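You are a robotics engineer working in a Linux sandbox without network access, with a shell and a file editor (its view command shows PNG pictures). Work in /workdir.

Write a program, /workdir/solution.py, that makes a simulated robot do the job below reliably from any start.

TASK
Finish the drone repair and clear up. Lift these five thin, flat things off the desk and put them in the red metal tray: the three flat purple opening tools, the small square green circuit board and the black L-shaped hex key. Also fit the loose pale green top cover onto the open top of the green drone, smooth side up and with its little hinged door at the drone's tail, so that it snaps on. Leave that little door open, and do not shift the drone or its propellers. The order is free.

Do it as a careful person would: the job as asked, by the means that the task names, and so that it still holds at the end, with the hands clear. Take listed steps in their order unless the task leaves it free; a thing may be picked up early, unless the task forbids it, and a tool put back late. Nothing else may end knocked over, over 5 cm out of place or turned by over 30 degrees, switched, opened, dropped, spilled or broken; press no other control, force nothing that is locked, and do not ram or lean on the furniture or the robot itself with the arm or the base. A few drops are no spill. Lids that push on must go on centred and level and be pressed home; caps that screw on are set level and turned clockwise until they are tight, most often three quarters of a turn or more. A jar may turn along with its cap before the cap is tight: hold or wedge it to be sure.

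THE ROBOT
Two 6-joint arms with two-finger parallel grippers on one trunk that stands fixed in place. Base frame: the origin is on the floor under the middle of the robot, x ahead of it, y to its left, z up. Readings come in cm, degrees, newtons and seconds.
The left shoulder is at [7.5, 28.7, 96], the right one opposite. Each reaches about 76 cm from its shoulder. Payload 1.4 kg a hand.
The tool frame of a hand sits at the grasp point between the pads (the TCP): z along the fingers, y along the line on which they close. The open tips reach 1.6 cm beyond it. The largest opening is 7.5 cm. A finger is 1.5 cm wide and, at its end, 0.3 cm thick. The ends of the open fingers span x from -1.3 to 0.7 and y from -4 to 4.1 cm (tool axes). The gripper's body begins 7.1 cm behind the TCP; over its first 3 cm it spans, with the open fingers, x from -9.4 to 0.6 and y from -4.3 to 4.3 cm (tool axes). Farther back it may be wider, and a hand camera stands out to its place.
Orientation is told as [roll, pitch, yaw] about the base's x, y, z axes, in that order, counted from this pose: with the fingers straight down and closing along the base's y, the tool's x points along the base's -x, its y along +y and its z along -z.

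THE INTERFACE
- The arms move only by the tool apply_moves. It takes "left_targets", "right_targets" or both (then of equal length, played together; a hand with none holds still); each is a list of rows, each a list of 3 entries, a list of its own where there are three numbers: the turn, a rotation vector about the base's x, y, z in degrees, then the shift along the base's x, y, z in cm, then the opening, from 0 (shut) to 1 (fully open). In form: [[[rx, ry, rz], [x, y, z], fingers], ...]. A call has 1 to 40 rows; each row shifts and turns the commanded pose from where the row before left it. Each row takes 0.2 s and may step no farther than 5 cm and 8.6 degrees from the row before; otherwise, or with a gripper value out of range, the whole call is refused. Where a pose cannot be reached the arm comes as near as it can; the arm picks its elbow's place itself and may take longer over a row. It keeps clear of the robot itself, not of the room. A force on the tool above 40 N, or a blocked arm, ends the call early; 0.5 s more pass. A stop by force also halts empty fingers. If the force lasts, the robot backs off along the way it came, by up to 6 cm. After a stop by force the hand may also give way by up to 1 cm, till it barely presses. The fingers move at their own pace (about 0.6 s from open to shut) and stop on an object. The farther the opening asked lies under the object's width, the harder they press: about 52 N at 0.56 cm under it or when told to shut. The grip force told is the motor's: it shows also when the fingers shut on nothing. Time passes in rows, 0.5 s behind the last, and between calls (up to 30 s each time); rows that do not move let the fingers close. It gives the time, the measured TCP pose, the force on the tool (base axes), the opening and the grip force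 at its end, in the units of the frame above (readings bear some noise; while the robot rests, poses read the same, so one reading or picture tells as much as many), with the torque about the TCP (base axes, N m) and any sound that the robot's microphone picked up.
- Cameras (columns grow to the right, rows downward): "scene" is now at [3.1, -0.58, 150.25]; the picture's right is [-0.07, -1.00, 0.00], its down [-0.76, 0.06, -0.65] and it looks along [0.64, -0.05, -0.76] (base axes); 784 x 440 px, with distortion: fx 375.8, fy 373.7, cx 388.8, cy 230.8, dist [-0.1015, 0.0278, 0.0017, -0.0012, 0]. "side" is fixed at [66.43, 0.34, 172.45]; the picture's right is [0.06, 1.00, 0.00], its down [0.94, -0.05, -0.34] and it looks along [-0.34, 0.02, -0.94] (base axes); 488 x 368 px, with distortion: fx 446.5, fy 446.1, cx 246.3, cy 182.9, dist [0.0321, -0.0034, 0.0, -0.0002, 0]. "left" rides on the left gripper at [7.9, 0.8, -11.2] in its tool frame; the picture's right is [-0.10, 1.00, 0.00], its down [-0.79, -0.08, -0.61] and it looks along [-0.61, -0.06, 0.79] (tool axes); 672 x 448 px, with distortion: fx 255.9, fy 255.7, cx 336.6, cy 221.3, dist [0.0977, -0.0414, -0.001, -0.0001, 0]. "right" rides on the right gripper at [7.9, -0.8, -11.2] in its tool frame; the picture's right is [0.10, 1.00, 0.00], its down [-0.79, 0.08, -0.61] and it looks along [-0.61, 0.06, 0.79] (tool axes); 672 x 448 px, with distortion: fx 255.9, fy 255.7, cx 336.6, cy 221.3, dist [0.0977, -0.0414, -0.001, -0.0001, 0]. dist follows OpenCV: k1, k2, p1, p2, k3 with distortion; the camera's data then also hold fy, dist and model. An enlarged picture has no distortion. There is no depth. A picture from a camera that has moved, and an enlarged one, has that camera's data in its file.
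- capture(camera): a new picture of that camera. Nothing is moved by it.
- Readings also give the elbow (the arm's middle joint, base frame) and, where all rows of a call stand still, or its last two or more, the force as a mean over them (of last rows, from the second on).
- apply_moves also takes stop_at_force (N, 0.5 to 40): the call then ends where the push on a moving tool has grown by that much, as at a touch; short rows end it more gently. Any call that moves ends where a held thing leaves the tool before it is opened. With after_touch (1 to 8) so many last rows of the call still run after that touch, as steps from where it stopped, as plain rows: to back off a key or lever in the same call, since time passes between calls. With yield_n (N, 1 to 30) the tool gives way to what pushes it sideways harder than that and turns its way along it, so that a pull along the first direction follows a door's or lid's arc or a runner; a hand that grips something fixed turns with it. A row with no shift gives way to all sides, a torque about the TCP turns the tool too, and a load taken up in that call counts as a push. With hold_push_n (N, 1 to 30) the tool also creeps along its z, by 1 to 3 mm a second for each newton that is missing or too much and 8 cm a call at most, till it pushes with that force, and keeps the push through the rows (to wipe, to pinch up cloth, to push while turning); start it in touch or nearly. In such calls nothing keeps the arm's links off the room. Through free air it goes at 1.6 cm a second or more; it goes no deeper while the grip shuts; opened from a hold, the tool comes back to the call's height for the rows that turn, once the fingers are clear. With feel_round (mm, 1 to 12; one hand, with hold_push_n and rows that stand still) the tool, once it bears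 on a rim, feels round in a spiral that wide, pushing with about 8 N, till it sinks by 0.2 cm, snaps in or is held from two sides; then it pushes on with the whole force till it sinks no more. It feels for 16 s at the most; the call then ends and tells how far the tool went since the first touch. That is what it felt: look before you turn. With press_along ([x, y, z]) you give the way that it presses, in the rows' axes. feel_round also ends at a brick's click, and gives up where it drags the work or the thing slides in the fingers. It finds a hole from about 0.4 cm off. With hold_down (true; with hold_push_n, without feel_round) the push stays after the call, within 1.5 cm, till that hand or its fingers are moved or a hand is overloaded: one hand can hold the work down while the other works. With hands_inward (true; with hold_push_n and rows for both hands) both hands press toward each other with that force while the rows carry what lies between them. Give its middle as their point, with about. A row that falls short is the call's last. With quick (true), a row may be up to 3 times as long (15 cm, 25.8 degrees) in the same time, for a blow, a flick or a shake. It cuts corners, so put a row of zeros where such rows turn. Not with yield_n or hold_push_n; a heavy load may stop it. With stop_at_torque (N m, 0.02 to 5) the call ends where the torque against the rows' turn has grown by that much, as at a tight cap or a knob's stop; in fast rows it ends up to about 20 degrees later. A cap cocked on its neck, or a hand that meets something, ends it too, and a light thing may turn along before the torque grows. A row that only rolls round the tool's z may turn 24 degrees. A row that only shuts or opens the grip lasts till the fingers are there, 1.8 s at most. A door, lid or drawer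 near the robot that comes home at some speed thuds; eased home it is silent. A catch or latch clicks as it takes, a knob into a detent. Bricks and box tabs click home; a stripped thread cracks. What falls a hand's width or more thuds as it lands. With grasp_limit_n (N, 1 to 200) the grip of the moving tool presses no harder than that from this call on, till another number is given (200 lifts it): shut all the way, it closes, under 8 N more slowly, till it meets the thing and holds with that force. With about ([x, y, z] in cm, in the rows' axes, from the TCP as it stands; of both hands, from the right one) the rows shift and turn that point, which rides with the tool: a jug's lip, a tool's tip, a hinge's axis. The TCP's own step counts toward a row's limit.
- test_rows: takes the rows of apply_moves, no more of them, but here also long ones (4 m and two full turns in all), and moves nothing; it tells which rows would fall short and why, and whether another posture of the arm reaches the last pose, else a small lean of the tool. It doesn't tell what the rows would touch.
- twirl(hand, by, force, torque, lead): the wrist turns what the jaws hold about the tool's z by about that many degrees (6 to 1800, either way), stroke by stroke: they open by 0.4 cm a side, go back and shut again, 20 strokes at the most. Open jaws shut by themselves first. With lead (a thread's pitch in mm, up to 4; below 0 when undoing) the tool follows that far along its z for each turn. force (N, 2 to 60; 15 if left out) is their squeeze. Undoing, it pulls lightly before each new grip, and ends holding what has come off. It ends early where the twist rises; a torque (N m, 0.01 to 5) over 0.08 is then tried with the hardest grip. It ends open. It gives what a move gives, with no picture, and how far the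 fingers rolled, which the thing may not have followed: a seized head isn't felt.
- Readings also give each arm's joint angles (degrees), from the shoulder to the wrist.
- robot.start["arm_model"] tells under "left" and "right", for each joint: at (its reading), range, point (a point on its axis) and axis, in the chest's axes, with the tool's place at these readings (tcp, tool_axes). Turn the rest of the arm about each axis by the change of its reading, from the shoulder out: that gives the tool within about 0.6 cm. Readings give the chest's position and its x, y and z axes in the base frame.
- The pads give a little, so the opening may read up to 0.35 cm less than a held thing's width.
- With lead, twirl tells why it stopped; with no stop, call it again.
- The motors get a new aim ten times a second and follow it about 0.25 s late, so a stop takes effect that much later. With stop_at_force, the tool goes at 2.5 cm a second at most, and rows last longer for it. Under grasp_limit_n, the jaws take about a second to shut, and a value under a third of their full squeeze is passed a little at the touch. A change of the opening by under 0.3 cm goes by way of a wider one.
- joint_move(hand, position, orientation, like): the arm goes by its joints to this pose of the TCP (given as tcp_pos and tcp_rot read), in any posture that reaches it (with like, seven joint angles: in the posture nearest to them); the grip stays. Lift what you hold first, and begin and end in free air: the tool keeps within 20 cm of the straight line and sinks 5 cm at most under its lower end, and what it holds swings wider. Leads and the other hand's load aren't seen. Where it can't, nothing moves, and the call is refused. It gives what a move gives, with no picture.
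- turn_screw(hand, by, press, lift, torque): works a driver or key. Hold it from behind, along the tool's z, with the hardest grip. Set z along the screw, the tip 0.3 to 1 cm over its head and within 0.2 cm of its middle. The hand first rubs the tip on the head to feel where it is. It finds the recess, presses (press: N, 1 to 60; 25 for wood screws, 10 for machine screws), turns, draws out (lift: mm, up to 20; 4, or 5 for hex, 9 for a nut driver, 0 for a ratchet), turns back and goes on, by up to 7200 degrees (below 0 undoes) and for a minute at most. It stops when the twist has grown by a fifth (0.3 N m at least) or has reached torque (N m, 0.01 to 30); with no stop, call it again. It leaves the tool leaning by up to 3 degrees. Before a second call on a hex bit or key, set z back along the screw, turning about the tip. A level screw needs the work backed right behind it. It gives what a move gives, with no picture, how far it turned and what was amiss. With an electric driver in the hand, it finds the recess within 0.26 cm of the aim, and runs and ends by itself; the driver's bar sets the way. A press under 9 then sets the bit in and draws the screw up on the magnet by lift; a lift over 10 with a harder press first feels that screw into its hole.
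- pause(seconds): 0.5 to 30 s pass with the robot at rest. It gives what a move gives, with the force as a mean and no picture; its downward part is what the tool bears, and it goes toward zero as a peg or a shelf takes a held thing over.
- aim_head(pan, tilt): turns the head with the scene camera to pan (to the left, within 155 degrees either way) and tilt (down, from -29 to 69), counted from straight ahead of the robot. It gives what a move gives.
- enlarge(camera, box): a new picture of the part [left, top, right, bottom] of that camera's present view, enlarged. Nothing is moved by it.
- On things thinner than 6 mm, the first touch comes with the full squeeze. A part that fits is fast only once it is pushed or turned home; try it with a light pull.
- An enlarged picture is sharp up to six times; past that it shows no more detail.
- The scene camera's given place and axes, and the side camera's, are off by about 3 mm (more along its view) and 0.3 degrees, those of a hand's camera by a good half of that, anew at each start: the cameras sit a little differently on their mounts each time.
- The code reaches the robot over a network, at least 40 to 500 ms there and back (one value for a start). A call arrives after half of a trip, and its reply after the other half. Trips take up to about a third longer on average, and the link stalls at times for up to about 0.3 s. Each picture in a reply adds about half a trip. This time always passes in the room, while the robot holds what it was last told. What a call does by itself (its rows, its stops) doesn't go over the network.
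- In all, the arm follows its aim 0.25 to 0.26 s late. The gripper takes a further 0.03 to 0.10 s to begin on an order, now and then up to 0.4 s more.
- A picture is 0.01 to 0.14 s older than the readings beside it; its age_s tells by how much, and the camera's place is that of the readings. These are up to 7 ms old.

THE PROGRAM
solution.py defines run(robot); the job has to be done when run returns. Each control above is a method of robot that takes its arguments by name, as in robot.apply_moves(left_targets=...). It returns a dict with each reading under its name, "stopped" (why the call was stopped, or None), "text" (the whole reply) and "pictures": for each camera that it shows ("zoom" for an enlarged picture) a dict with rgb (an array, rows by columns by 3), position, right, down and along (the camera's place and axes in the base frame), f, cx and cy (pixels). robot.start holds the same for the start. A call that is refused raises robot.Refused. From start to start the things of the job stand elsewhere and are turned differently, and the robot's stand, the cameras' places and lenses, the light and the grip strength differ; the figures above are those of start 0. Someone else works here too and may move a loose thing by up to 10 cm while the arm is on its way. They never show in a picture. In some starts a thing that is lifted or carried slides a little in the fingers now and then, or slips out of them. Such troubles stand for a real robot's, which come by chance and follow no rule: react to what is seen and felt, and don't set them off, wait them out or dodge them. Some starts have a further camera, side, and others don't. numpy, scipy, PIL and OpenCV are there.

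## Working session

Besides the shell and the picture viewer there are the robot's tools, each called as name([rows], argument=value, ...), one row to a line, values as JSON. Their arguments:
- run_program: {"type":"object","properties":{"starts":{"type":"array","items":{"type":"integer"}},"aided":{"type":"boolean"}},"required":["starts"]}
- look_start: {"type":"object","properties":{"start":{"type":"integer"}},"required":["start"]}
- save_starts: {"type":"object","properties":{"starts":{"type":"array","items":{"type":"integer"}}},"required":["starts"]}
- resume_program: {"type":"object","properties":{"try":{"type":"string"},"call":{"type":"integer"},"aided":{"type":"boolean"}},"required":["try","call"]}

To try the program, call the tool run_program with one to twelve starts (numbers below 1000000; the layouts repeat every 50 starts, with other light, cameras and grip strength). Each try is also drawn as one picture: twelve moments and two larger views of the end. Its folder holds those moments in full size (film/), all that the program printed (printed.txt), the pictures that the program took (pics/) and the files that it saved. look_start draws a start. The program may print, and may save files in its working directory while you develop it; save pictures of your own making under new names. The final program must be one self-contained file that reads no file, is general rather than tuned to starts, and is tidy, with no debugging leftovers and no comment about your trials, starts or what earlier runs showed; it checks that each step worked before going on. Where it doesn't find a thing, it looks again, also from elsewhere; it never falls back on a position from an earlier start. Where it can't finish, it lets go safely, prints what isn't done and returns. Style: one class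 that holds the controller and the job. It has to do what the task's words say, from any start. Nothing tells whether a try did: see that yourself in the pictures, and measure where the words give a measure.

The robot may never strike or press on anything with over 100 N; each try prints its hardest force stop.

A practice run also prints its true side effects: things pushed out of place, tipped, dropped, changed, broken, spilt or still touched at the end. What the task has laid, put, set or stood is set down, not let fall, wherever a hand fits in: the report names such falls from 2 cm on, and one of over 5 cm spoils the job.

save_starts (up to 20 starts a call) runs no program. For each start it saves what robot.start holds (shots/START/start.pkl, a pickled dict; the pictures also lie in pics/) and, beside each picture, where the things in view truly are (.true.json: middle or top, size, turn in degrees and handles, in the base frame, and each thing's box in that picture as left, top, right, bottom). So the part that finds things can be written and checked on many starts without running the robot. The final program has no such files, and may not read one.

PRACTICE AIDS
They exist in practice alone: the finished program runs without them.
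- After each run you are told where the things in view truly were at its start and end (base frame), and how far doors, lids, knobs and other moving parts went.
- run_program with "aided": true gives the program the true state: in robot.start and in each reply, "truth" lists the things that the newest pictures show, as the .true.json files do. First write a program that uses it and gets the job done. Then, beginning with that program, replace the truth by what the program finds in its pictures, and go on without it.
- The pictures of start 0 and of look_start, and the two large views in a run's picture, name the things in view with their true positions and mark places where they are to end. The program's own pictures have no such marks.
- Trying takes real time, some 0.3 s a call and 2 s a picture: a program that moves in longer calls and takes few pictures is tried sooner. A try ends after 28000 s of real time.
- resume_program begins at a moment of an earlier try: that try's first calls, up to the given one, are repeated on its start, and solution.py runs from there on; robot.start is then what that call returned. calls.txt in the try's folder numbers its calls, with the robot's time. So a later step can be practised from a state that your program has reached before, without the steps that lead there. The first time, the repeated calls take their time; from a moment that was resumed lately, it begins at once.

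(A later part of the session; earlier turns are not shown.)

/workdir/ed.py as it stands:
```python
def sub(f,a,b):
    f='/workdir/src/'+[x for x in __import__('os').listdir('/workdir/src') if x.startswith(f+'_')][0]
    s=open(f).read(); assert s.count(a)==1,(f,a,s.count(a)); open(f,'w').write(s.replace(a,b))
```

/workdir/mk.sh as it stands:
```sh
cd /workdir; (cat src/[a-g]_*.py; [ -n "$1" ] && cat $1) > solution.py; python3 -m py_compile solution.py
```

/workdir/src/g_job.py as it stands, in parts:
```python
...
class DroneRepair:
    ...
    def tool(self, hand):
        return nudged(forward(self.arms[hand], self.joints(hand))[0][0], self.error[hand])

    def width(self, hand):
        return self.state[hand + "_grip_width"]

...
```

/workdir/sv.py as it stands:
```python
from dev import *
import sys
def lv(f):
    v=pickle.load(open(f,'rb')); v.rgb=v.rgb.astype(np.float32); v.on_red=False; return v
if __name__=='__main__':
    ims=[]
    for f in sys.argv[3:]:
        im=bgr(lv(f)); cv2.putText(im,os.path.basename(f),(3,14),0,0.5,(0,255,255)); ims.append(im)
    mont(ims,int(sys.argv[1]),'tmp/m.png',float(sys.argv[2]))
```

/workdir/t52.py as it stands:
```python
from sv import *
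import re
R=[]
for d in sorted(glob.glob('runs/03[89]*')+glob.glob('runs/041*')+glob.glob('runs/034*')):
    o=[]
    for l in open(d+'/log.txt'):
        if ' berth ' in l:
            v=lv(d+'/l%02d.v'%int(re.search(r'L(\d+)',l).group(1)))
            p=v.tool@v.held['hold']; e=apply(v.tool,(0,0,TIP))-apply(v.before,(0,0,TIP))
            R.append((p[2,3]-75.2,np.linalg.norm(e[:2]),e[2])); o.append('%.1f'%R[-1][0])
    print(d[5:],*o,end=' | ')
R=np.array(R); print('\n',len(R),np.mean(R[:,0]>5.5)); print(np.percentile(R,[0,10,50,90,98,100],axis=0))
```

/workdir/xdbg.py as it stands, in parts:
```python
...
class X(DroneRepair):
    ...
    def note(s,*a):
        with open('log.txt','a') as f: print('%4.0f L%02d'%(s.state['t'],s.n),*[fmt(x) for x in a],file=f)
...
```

run_program(starts=[102,103,76,58,59,60])

```text
start 102: the program ran to its end; ended at 573 s after 283 calls; force stops 1, the hardest at 40 N; side effects: none; picture: runs/044_start102/film.png
truly, at the start (base frame, cm): hex key middle [41.0, -18.2, 75.2], turned 153.0 degrees; red battery tray top [50.3, -1.5, 75.2], turned -89.0 degrees; wide opening wedge middle [47.6, -10.4, 75.2], turned 95.0 degrees; pry tool middle [54.6, -27.9, 75.2], turned 162.0 degrees; steel case opener middle [51.1, -15.6, 75.2], turned -112.0 degrees; spare motor board middle [48.0, -41.0, 75.1], turned -29.0 degrees; camera drone middle [41.5, 13.5, 77.0], turned -96.0 degrees; rear right second propeller blade middle [32.0, 1.8, 78.0], turned to -0.0 degrees (shut 0.0, open 360.0); rear right motor middle [32.5, 5.1, 77.4], turned to 0.0 degrees (shut 0.0, open 360.0); rear right first propeller blade middle [35.2, 4.7, 78.0], turned to 0.0 degrees (shut 0.0, open 360.0); rear right drone arm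 middle [33.9, 7.0, 76.5], turned to 0.0 degrees (shut 0.0, open 100.0); front right second propeller blade middle [45.5, 1.3, 80.1], turned to -0.0 degrees (shut 0.0, open 360.0); front right motor middle [45.2, 4.5, 79.5], turned to 0.0 degrees (shut 0.0, open 360.0); chipped propeller blade middle [32.2, 20.5, 78.1], turned to -0.0 degrees (shut 0.0, open 360.0); rear left first propeller blade middle [34.2, 20.5, 78.0], turned to 0.0 degrees (shut 0.0, open 360.0); front right drone arm middle [44.8, 5.9, 78.1], turned to 0.0 degrees (shut 0.0, open 100.0)
truly, at the end (base frame, cm): hex key middle [50.0, -4.5, 75.4], turned 172.0 degrees; red battery tray top [50.3, -1.5, 75.2], turned -89.0 degrees; wide opening wedge middle [48.6, 0.7, 75.3], turned 111.0 degrees; pry tool middle [51.5, -1.5, 75.7], turned 134.0 degrees; steel case opener middle [50.6, 0.9, 75.7], turned -65.0 degrees; spare motor board middle [49.6, 0.1, 76.1], turned -165.0 degrees; camera drone middle [41.5, 13.5, 77.0], turned -97.0 degrees; chipped propeller blade middle [32.2, 20.6, 78.1], turned to 0.0 degrees (shut 0.0, open 360.0); rear left first propeller blade middle [34.2, 20.6, 78.0], turned to -0.0 degrees (shut 0.0, open 360.0); rear left drone arm middle [34.8, 21.3, 76.5], turned to 0.0 degrees (shut 0.0, open 100.0); screw of the front left first propeller blade middle [46.7, 22.5, 80.1], turned -100.0 degrees; battery door middle [35.3, 14.3, 79.5], turned to 0.1 degrees (shut 75.0, open 0.0); front left first propeller blade middle [45.1, 20.4, 80.0], turned to -0.1 degrees (shut 0.0, open 360.0); front left motor middle [46.5, 22.1, 79.5], turned to 0.0 degrees (shut 0.0, open 360.0); screw of the front left second propeller blade middle [46.9, 21.5, 80.3], turned -100.0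 degrees; front left second propeller blade middle [44.9, 19.5, 80.2], turned to -0.1 degrees (shut 0.0, open 360.0)
truly, parts that move: rear right second propeller blade turns from 0 (shut) to 360 (open) degrees: -0 at the start, -0 to -0 on the way, -0 at the end; rear right motor turns from 0 (shut) to 360 (open) degrees: 0 at the start, 0 to 0 on the way, 0 at the end; rear right first propeller blade turns from 0 (shut) to 360 (open) degrees: 0 at the start, 0 to 0 on the way, 0 at the end; rear right drone arm turns from 0 (shut) to 100 (open) degrees: 0 at the start, 0 to 0 on the way, 0 at the end; front right second propeller blade turns from 0 (shut) to 360 (open) degrees: -0 at the start, -0 to -0 on the way, -0 at the end; front right motor turns from 0 (shut) to 360 (open) degrees: 0 at the start, 0 to 0 on the way, 0 at the end; chipped propeller blade turns from 0 (shut) to 360 (open) degrees: -0 at the start, -0 to -0 on the way, 0 at the end; rear left first propeller blade turns from 0 (shut) to 360 (open) degrees: 0 at the start, 0 to 0 on the way, -0 at the end
Setback: the right arm stopped in row 1 (right hand): the force on the tool passed its limit at 40 N (the readings are from after the stop); the commanded pose is now the measured one
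Setback: the right arm stopped in row 13 (right hand): the held thing left the tool; the commanded pose is now the measured one
Done: the five things are in the tray and the cover is on the drone.
snapped True t 569.2 cpu 178

start 103: the program ran to its end; ended at 523 s after 225 calls; force stops 0; side effects: none; picture: runs/044_start103/film.png
truly, at the start (base frame, cm): hex key middle [35.1, -22.3, 75.2], turned 62.0 degrees; red battery tray top [41.5, -2.8, 75.2], turned 90.0 degrees; wide opening wedge middle [38.7, -11.0, 75.2], turned 90.0 degrees; pry tool middle [45.9, -13.9, 75.2], turned -85.0 degrees; steel case opener middle [48.7, -24.5, 75.2], turned -115.0 degrees; spare motor board middle [45.6, -31.7, 75.1], turned -141.0 degrees; camera drone middle [42.0, 10.8, 77.1], turned -106.0 degrees; rear right second propeller blade middle [30.6, 1.0, 78.2], turned to -0.2 degrees (shut 0.0, open 360.0); rear right motor middle [31.7, 4.1, 77.5], turned to 0.5 degrees (shut 0.0, open 360.0); rear right first propeller blade middle [34.3, 3.6, 78.1], turned to 4.3 degrees (shut 0.0, open 360.0); rear right drone arm middle [33.4, 5.8, 76.6], turned to 0.0 degrees (shut 0.0, open 100.0); chipped propeller blade middle [34.0, 19.4, 78.0], turned to -0.0 degrees (shut 0.0, open 360.0); rear left first propeller blade middle [36.0, 19.1, 77.9], turned to 0.2 degrees (shut 0.0, open 360.0); front right motor middle [44.1, 1.4, 79.7], turned to 0.1 degrees (shut 0.0, open 360.0); rear left drone arm middle [36.6, 19.6, 76.5], turned to 0.1 degrees (shut 0.0, open 100.0); front right second propeller blade middle [43.8, -1.7, 80.3], turned to -0.3 degrees (shut 0.0, open 360.0)
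truly, at the end (base frame, cm): hex key middle [42.0, -1.8, 75.4], turned -63.0 degrees; red battery tray top [41.5, -2.8, 75.2], turned 90.0 degrees; wide opening wedge middle [38.7, -2.8, 75.3], turned -151.0 degrees; pry tool middle [40.0, -4.1, 75.8], turned 46.0 degrees; steel case opener middle [38.5, -2.6, 76.1], turned -21.0 degrees; spare motor board middle [39.0, -2.3, 76.4], turned -105.0 degrees; camera drone middle [41.9, 10.9, 77.1], turned -106.0 degrees; chipped propeller blade middle [33.9, 19.5, 78.0], turned to 0.5 degrees (shut 0.0, open 360.0); rear left first propeller blade middle [35.9, 19.2, 77.9], turned to 0.5 degrees (shut 0.0, open 360.0); rear left drone arm middle [36.5, 19.7, 76.5], turned to 0.0 degrees (shut 0.0, open 100.0); battery door middle [35.9, 12.7, 79.5], turned to 0.1 degrees (shut 75.0, open 0.0); screw of the front left first propeller blade middle [48.5, 19.0, 80.1], turned -110.0 degrees; front left first propeller blade middle [46.6, 17.2, 80.0], turned to 0.2 degrees (shut 0.0, open 360.0)
truly, parts that move: rear right second propeller blade turns from 0 (shut) to 360 (open) degrees: -0.2 at the start, -0.2 to -0.2 on the way, -0.2 at the end; rear right motor turns from 0 (shut) to 360 (open) degrees: 0.5 at the start, 0.5 to 0.5 on the way, 0.5 at the end; rear right first propeller blade turns from 0 (shut) to 360 (open) degrees: 4.3 at the start, 4.3 to 4.3 on the way, 4.3 at the end; rear right drone arm turns from 0 (shut) to 100 (open) degrees: 0 at the start, 0 to 0 on the way, -0 at the end; chipped propeller blade turns from 0 (shut) to 360 (open) degrees: -0 at the start, -0 to 0.5 on the way, 0.5 at the end; rear left first propeller blade turns from 0 (shut) to 360 (open) degrees: 0.2 at the start,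 0.2 to 0.5 on the way, 0.5 at the end; front right motor turns from 0 (shut) to 360 (open) degrees: 0.1 at the start, 0.1 to 0.3 on the way, 0.3 at the end; rear left drone arm turns from 0 (shut) to 100 (open) degrees: 0.1 at the start, 0 to 0.1 on the way, 0 at the end
Done: the five things are in the tray and the cover is on the drone.
snapped True t 516.9 cpu 163

start 76: the program ran to its end; ended at 635 s after 320 calls; force stops 1, the hardest at 40 N; side effects: none; picture: runs/044_start76/film.png
truly, at the start (base frame, cm): hex key middle [42.7, -11.8, 75.2], turned 161.0 degrees; red battery tray top [46.5, 2.2, 75.2], turned 90.0 degrees; wide opening wedge middle [59.2, -11.8, 75.2], turned -179.0 degrees; pry tool middle [46.3, -22.0, 75.2], turned -154.0 degrees; steel case opener middle [52.7, -26.6, 75.2], turned 81.0 degrees; spare motor board middle [54.2, -18.1, 75.1], turned 72.0 degrees; camera drone middle [46.9, 15.8, 77.1], turned -106.0 degrees; rear right motor middle [36.6, 9.1, 77.5], turned to 0.5 degrees (shut 0.0, open 360.0); rear right second propeller blade middle [35.5, 6.0, 78.2], turned to -0.2 degrees (shut 0.0, open 360.0); rear right first propeller blade middle [39.2, 8.6, 78.1], turned to 4.3 degrees (shut 0.0, open 360.0); rear right drone arm middle [38.3, 10.8, 76.6], turned to 0.0 degrees (shut 0.0, open 100.0); chipped propeller blade middle [38.9, 24.4, 78.0], turned to -0.0 degrees (shut 0.0, open 360.0); rear left first propeller blade middle [40.9, 24.1, 77.9], turned to 0.2 degrees (shut 0.0, open 360.0); rear left drone arm middle [41.5, 24.6, 76.5], turned to 0.1 degrees (shut 0.0, open 100.0); rear left motor middle [40.7, 26.8, 77.3], turned to 0.1 degrees (shut 0.0, open 360.0); front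 right motor middle [49.0, 6.4, 79.7], turned to 0.1 degrees (shut 0.0, open 360.0)
truly, at the end (base frame, cm): hex key middle [46.1, 0.9, 76.4], turned 3.0 degrees; red battery tray top [46.4, 2.1, 75.2], turned 90.0 degrees; wide opening wedge middle [45.6, -0.5, 76.1], turned -96.0 degrees; pry tool middle [44.7, 0.5, 75.4], turned -126.0 degrees; steel case opener middle [43.4, 2.0, 75.7], turned 167.0 degrees; spare motor board middle [44.3, 2.4, 76.0], turned 84.0 degrees; camera drone middle [46.8, 15.8, 77.1], turned -106.0 degrees; chipped propeller blade middle [38.8, 24.4, 78.0], turned to -0.1 degrees (shut 0.0, open 360.0); rear left first propeller blade middle [40.8, 24.0, 77.9], turned to 0.2 degrees (shut 0.0, open 360.0); rear left drone arm middle [41.4, 24.5, 76.5], turned to 0.0 degrees (shut 0.0, open 100.0); battery door middle [40.9, 17.6, 79.5], turned to 0.1 degrees (shut 75.0, open 0.0); front left first propeller blade middle [51.5, 22.1, 80.0], turned to 0.1 degrees (shut 0.0, open 360.0); front left second propeller blade middle [51.1, 21.2, 80.2], turned to 0.3 degrees (shut 0.0, open 360.0); screw of the front left first propeller blade middle [53.4, 23.9, 80.1], turned -109.0 degrees; front left motor middle [53.2, 23.5, 79.5], turned to -0.0 degrees (shut 0.0, open 360.0); screw of the front left second propeller blade middle [53.4, 22.9, 80.2], turned -109.0 degrees
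truly, parts that move: rear right motor turns from 0 (shut) to 360 (open) degrees: 0.5 at the start, 0.5 to 0.5 on the way, 0.5 at the end; rear right second propeller blade turns from 0 (shut) to 360 (open) degrees: -0.2 at the start, -0.3 to -0.2 on the way, -0.3 at the end; rear right first propeller blade turns from 0 (shut) to 360 (open) degrees: 4.3 at the start, 4.3 to 4.5 on the way, 4.5 at the end; rear right drone arm turns from 0 (shut) to 100 (open) degrees: 0 at the start, 0 to 0 on the way, -0 at the end; chipped propeller blade turns from 0 (shut) to 360 (open) degrees: -0 at the start, -0.1 to -0 on the way, -0.1 at the end; rear left first propeller blade turns from 0 (shut) to 360 (open) degrees: 0.2 at the start, 0.2 to 0.2 on the way, 0.2 at the end; rear left drone arm turns from 0 (shut) to 100 (open) degrees: 0.1 at the start, 0 to 0.1 on the way, 0 at the end; rear left motor turns from 0 (shut) to 360 (open) degrees: 0.1 at the start, 0.1 to 0.1 on the way, 0.1 at the end
Setback: the right arm stopped in row 33 (right hand): the held thing left the tool; the commanded pose is now the measured one
Setback: the hex key is no longer where it was
Setback: the right arm stopped in row 1 (right hand): the force on the tool passed its limit at 40 N (the readings are from after the stop); the commanded pose is now the measured one
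Done: the five things are in the tray and the cover is on the drone.
snapped True t 633.2 cpu 245

start 58: the program ran to its end; ended at 376 s after 213 calls; force stops 0; side effects: none; picture: runs/044_start58/film.png
truly, at the start (base frame, cm): hex key middle [38.6, -29.5, 75.2], turned -158.0 degrees; red battery tray top [49.1, -8.5, 75.2], turned -95.0 degrees; wide opening wedge middle [54.5, -24.1, 75.2], turned 155.0 degrees; pry tool middle [39.9, -9.2, 75.2], turned -2.0 degrees; steel case opener middle [43.8, -36.1, 75.2], turned 61.0 degrees; spare motor board middle [43.1, -44.9, 75.1], turned 11.0 degrees; camera drone middle [44.7, 9.9, 77.0], turned 162.0 degrees; front right second propeller blade middle [32.0, 8.5, 80.1], turned to -0.0 degrees (shut 0.0, open 360.0); front right first propeller blade middle [35.0, 5.6, 80.1], turned to -0.0 degrees (shut 0.0, open 360.0); front right motor middle [35.2, 8.1, 79.5], turned to 0.0 degrees (shut 0.0, open 360.0); front right drone arm middle [36.6, 8.2, 78.1], turned to 0.0 degrees (shut 0.0, open 100.0); drone camera middle [43.2, 3.6, 77.1], turned to 0.0 degrees (shut 0.0, open -85.0); rear right first propeller blade middle [37.5, 17.9, 78.0], turned to 0.0 degrees (shut 0.0, open 360.0); front left second propeller blade middle [49.9, 5.4, 80.2], turned to 0.0 degrees (shut 0.0, open 360.0); rear right second propeller blade middle [35.2, 21.6, 78.0], turned to -0.0 degrees (shut 0.0, open 360.0); front left first propeller blade middle [50.8, 5.0, 80.0], turned to 0.0 degrees (shut 0.0, open 360.0)
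truly, at the end (base frame, cm): hex key middle [49.2, -6.6, 75.4], turned -37.0 degrees; red battery tray top [49.1, -8.5, 75.2], turned -95.0 degrees; wide opening wedge middle [50.2, -10.7, 75.7], turned 127.0 degrees; pry tool middle [48.9, -9.5, 75.7], turned -50.0 degrees; steel case opener middle [50.6, -9.7, 76.2], turned 142.0 degrees; spare motor board middle [45.9, -9.0, 75.7], turned -78.0 degrees; camera drone middle [44.6, 9.8, 77.0], turned 162.0 degrees; rear right second propeller blade middle [35.1, 21.5, 78.0], turned to 0.5 degrees (shut 0.0, open 360.0); rear right first propeller blade middle [37.4, 17.8, 78.0], turned to 0.0 degrees (shut 0.0, open 360.0); rear right drone arm middle [39.9, 18.6, 76.5], turned to 0.0 degrees (shut 0.0, open 100.0)
truly, parts that move: front right second propeller blade turns from 0 (shut) to 360 (open) degrees: -0 at the start, -0 to -0 on the way, -0 at the end; front right first propeller blade turns from 0 (shut) to 360 (open) degrees: -0 at the start, -0 to -0 on the way, -0 at the end; front right motor turns from 0 (shut) to 360 (open) degrees: 0 at the start, 0 to 0 on the way, 0 at the end; front right drone arm turns from 0 (shut) to 100 (open) degrees: 0 at the start, 0 to 0.4 on the way, 0 at the end; drone camera turns from 0 (shut) to -85 (open) degrees: 0 at the start, 0 to 0 on the way, 0 at the end; rear right first propeller blade turns from 0 (shut) to 360 (open) degrees: 0 at the start, 0 to 0 on the way, 0 at the end; front left second propeller blade turns from 0 (shut) to 360 (open) degrees: 0 at the start, 0 to 0.2 on the way, 0.1 at the end; rear right second propeller blade turns from 0 (shut) to 360 (open) degrees: -0 at the start, -0 to 0.5 on the way, 0.5 at the end
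Done: the five things are in the tray and the cover is on the drone.
snapped True t 374.6 cpu 150

start 59: the program ran to its end; ended at 450 s after 260 calls; force stops 0; side effects: none; picture: runs/044_start59/film.png
truly, at the start (base frame, cm): hex key middle [48.1, -25.0, 75.2], turned -176.0 degrees; red battery tray top [55.2, -0.5, 75.2], turned 84.0 degrees; wide opening wedge middle [56.7, -11.6, 75.2], turned 68.0 degrees; pry tool middle [43.5, -16.9, 75.2], turned -91.0 degrees; steel case opener middle [58.0, -21.2, 75.2], turned -62.0 degrees; spare motor board middle [47.3, -38.4, 75.1], turned -80.0 degrees; camera drone middle [50.1, 15.1, 77.0], turned -166.0 degrees; front right second propeller blade middle [40.1, 7.2, 80.1], turned to -0.0 degrees (shut 0.0, open 360.0); front right motor middle [42.9, 8.5, 79.5], turned to 0.0 degrees (shut 0.0, open 360.0); rear right second propeller blade middle [35.8, 20.0, 78.0], turned to -0.0 degrees (shut 0.0, open 360.0); front right first propeller blade middle [44.1, 6.3, 80.1], turned to -0.0 degrees (shut 0.0, open 360.0); rear right first propeller blade middle [39.7, 18.0, 78.0], turned to 0.0 degrees (shut 0.0, open 360.0); front right drone arm middle [44.1, 9.4, 78.1], turned to 0.0 degrees (shut 0.0, open 100.0); rear right motor middle [39.1, 20.7, 77.4], turned to 0.0 degrees (shut 0.0, open 360.0); rear right drone arm middle [41.4, 20.0, 76.5], turned to 0.0 degrees (shut 0.0, open 100.0); drone camera middle [52.1, 9.0, 77.1], turned to 0.0 degrees (shut 0.0, open -85.0)
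truly, at the end (base frame, cm): hex key middle [55.2, -1.4, 75.4], turned -163.0 degrees; red battery tray top [55.2, -0.5, 75.2], turned 84.0 degrees; wide opening wedge middle [56.1, -1.8, 75.4], turned 116.0 degrees; pry tool middle [54.6, 1.7, 75.4], turned -72.0 degrees; steel case opener middle [53.1, -0.6, 75.8], turned -49.0 degrees; spare motor board middle [53.2, -0.1, 76.1], turned -68.0 degrees; camera drone middle [50.1, 15.1, 77.0], turned -166.0 degrees; rear right second propeller blade middle [35.9, 20.1, 78.0], turned to 0.1 degrees (shut 0.0, open 360.0); rear right motor middle [39.1, 20.7, 77.4], turned to 0.0 degrees (shut 0.0, open 360.0); rear right first propeller blade middle [39.7, 18.1, 78.0], turned to 0.0 degrees (shut 0.0, open 360.0); rear right drone arm middle [41.5, 20.0, 76.5], turned to 0.0 degrees (shut 0.0, open 100.0); battery door middle [48.7, 21.1, 79.5], turned to 0.1 degrees (shut 75.0, open 0.0); chipped propeller blade middle [53.5, 26.3, 78.1], turned to 0.0 degrees (shut 0.0, open 360.0)
truly, parts that move: front right second propeller blade turns from 0 (shut) to 360 (open) degrees: -0 at the start, -0 to -0 on the way, -0 at the end; front right motor turns from 0 (shut) to 360 (open) degrees: 0 at the start, 0 to 0 on the way, 0 at the end; rear right second propeller blade turns from 0 (shut) to 360 (open) degrees: -0 at the start, -0 to 0.1 on the way, 0.1 at the end; front right first propeller blade turns from 0 (shut) to 360 (open) degrees: -0 at the start, -0 to -0 on the way, -0 at the end; rear right first propeller blade turns from 0 (shut) to 360 (open) degrees: 0 at the start, 0 to 0 on the way, 0 at the end; front right drone arm turns from 0 (shut) to 100 (open) degrees: 0 at the start, 0 to 0 on the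 way, 0 at the end; rear right motor turns from 0 (shut) to 360 (open) degrees: 0 at the start, 0 to 0 on the way, 0 at the end; rear right drone arm turns from 0 (shut) to 100 (open) degrees: 0 at the start, 0 to 0 on the way, 0 at the end
Done: the five things are in the tray and the cover is on the drone.
snapped True t 448.6 cpu 167

start 60: the program ran to its end; ended at 578 s after 269 calls; force stops 0; side effects: none; picture: runs/044_start60/film.png
truly, at the start (base frame, cm): hex key middle [31.7, -8.8, 75.2], turned 85.0 degrees; red battery tray top [42.6, 1.5, 75.2], turned -77.0 degrees; wide opening wedge middle [38.7, -6.0, 75.2], turned 90.0 degrees; pry tool middle [41.0, -10.6, 75.2], turned 98.0 degrees; steel case opener middle [49.1, -17.2, 75.2], turned -85.0 degrees; spare motor board middle [35.5, -24.7, 75.1], turned -38.0 degrees; camera drone middle [44.4, 19.5, 77.0], turned 8.0 degrees; front left first propeller blade middle [36.8, 21.3, 80.0], turned to 0.0 degrees (shut 0.0, open 360.0); front left second propeller blade middle [37.8, 21.3, 80.2], turned to 0.0 degrees (shut 0.0, open 360.0); front left motor middle [34.9, 22.2, 79.5], turned to -0.0 degrees (shut 0.0, open 360.0); rear left motor middle [36.9, 9.5, 77.4], turned to -0.1 degrees (shut 0.0, open 360.0); rear left first propeller blade middle [39.3, 10.7, 78.0], turned to -0.2 degrees (shut 0.0, open 360.0); chipped propeller blade middle [39.8, 8.8, 78.1], turned to -0.0 degrees (shut 0.0, open 360.0); front left drone arm middle [36.3, 22.0, 78.1], turned to 0.1 degrees (shut 0.0, open 100.0); rear left drone arm middle [38.6, 11.1, 76.5], turned to 0.0 degrees (shut 0.0, open 100.0); drone camera middle [43.0, 25.8, 77.1], turned to 0.0 degrees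 (shut 0.0, open -85.0)
truly, at the end (base frame, cm): hex key middle [42.2, 2.2, 75.4], turned -19.0 degrees; red battery tray top [42.6, 1.5, 75.2], turned -77.0 degrees; wide opening wedge middle [40.4, 0.3, 75.7], turned 50.0 degrees; pry tool middle [41.9, 0.0, 75.4], turned -116.0 degrees; steel case opener middle [42.2, 3.2, 75.3], turned -103.0 degrees; spare motor board middle [43.9, 2.9, 75.7], turned -165.0 degrees; camera drone middle [44.4, 19.6, 77.0], turned 8.0 degrees; screw of the front left second propeller blade middle [35.3, 22.8, 80.3], turned 4.0 degrees; front left motor middle [34.9, 22.3, 79.5], turned to -0.0 degrees (shut 0.0, open 360.0); front left first propeller blade middle [36.8, 21.3, 80.0], turned to -0.1 degrees (shut 0.0, open 360.0); front left second propeller blade middle [37.8, 21.3, 80.2], turned to -0.1 degrees (shut 0.0, open 360.0); front left drone arm middle [36.3, 22.0, 78.1], turned to 0.0 degrees (shut 0.0, open 100.0); drone camera middle [43.0, 25.9, 77.1], turned to 0.1 degrees (shut 0.0, open -85.0); drone top cover middle [44.1, 20.3, 79.0], turned 7.0 degrees; front right first propeller blade middle [51.3, 27.7, 80.1], turned to 0.0 degrees (shut 0.0, open 360.0); screw of the front right first propeller blade middle [52.0, 25.3, 80.2], turned 4.0 degrees
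truly, parts that move: front left first propeller blade turns from 0 (shut) to 360 (open) degrees: 0 at the start, -0.1 to 0 on the way, -0.1 at the end; front left second propeller blade turns from 0 (shut) to 360 (open) degrees: 0 at the start, -0.1 to 0 on the way, -0.1 at the end; front left motor turns from 0 (shut) to 360 (open) degrees: -0 at the start, -0 to -0 on the way, -0 at the end; rear left motor turns from 0 (shut) to 360 (open) degrees: -0.1 at the start, -0.1 to -0.1 on the way, -0.1 at the end; rear left first propeller blade turns from 0 (shut) to 360 (open) degrees: -0.2 at the start, -0.3 to -0.2 on the way, -0.3 at the end; chipped propeller blade turns from 0 (shut) to 360 (open) degrees: -0 at the start, -0 to -0 on the way, -0 at the end; front left drone arm turns from 0 (shut) to 100 (open) degrees: 0.1 at the start, 0 to 0.1 on the way, 0 at the end; rear left drone arm turns from 0 (shut) to 100 (open) degrees: 0 at the start, 0 to 0 on the way, 0 at the end
Setback: the right arm stopped in row 5 (right hand): the held thing left the tool; the commanded pose is now the measured one
Setback: the right arm stopped in row 4 (right hand): the held thing left the tool; the commanded pose is now the measured one
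Done: the five things are in the tray and the cover is on the drone.
snapped True t 574.8 cpu 208
```

```bash
cd /workdir; for r in 102 76; do grep -B9 -A3 "EVENT.*force" runs/044_start$r/log.txt | cut -c1-175; echo; done; sed -i "s#sorted(glob.glob('runs/03\[89\]\*')+glob.glob('runs/041\*')+glob.glob('runs/034\*'))#sorted(glob.glob('runs/'+sys.argv[1]+'*'))#; s/^import re/import re,sys/" t52.py; python3 t52.py 044
```

```text
 124 L13 berth 2.22 [51.37 -0.75 78.27 | 180.0 20.0 -142.0]
 128 L13 gently [49.90 -2.18 78.73 | -0.0 10.5 -146.9]
 134 L14 hold wedge 1.07 [-0.03 -0.00 -0.01 | -0.2 -0.0 1.0]
 134 L14 tray 0.88 [-0.00 -0.00 0.01 | 0.1 0.0 -0.0]
 145 L15 in tray wedge 0.80 [-0.55 -2.33 -1.28 | 5.0 -8.6 -26.5]
 145 L15 plan pry tool right 54.66 -27.82 75.06 h-103 t10 s0 op2.5 cost 1.1/2.8 -> 52.02 -1.57 76.14 h45 t20 s-0
 156 L16 spot pry tool 0.96 [54.83 -27.62 75.00 | 0.0 0.0 76.3]
 168 L17 spot pry tool 0.96 [54.83 -27.60 75.00 | 0.0 0.0 76.1]
 175 L17 touch pry tool [54.70 -27.61 76.49 | -180.0 10.1 76.4]
 177 L17 EVENT None stopped in row 1 (right hand): the force on the tool passed its limit at 40 N (the readings are from after the stop); the commanded pose is now the measure
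 177 L17 SETBACK the right arm stopped in row 1 (right hand): the force on the tool passed its limit at 40 N (the readings are from after the stop); the commanded pose is now 
 187 L17 stock tray 0.94 [50.62 -1.28 75.02 | 0.1 -0.2 1.4]
 187 L17 stock drone 1.00 [41.93 13.78 75.00 | -0.0 -0.1 -3.7]

 302 L27 plan wedge right SLIDE 59.25 -9.30 75.52 h-94 t-15 s12 by [-9.19 -9.19  0.  ]
 321 L28 spot wedge 0.97 [59.18 -11.68 75.00 | 0.0 0.0 -94.1]
 333 L29 spot hidden wedge
 346 L29 drag [-9.19 -9.19  0.  ] [-9.19 -9.03 -0.  ] 59.89 -8.94 75.66 h-94 t-16 s13 -> 50.79 -17.91 75.38 h-92 t-18 s17 lag [-0.5   0.81  1.96  3.47  3.65 -0.58]
 350 L30 spot wedge 0.97 [52.98 -20.21 75.00 | 0.0 0.0 -90.0]
 350 L30 plan wedge right 52.98 -17.94 75.06 h-90 t10 s3 op3.5 cost 1.9/6.0 -> 43.53 0.36 76.73 h-15 t20 s0
 359 L31 spot wedge 0.97 [52.98 -20.11 75.00 | 0.0 0.0 -90.0]
 366 L32 spot wedge 0.98 [52.98 -20.01 75.00 | 0.0 0.0 -90.0]
 374 L32 touch wedge [52.92 -17.34 76.86 | 176.7 9.8 90.4]
 375 L32 EVENT None stopped in row 1 (right hand): the force on the tool passed its limit at 40 N (the readings are from after the stop); the commanded pose is now the measure
 375 L32 SETBACK the right arm stopped in row 1 (right hand): the force on the tool passed its limit at 40 N (the readings are from after the stop); the commanded pose is now 
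 384 L32 stock tray 0.88 [46.54 2.22 75.01 | 0.1 -0.3 0.1]
 384 L32 stock drone 0.99 [47.10 15.96 75.00 | -0.1 -0.1 -13.5]

044_start102 5.0 5.3 4.8 5.0 4.3 | 044_start103 4.6 4.2 4.3 4.4 4.7 | 044_start58 4.3 4.6 4.5 4.4 4.6 | 044_start59 4.7 4.1 4.1 4.5 4.2 | 044_start60 4.7 4.0 4.5 4.7 4.8 | 044_start76 4.0 4.2 4.7 4.5 4.2 | 
 30 0.0
[[ 3.99  0.06 -0.66]
 [ 4.14  0.13 -0.42]
 [ 4.48  0.44 -0.06]
 [ 4.8   0.92  0.16]
 [ 5.14  1.08  0.22]
 [ 5.27  1.14  0.27]]
```

```bash
cd /workdir; python3 - <<'E'
from ed import sub
sub('g',"self.note('touch', name, self.tool(hand))","self.note('touch', name, self.tool(hand), 'F', self.state[hand + '_force'])")
sub('g',"self.note('shut', name, self.width(hand), self.tool(hand))","self.note('shut', name, self.width(hand), self.tool(hand), 'F', self.state[hand + '_force'])")
E
sh mk.sh xdbg.py
```

```text
(no output)
```

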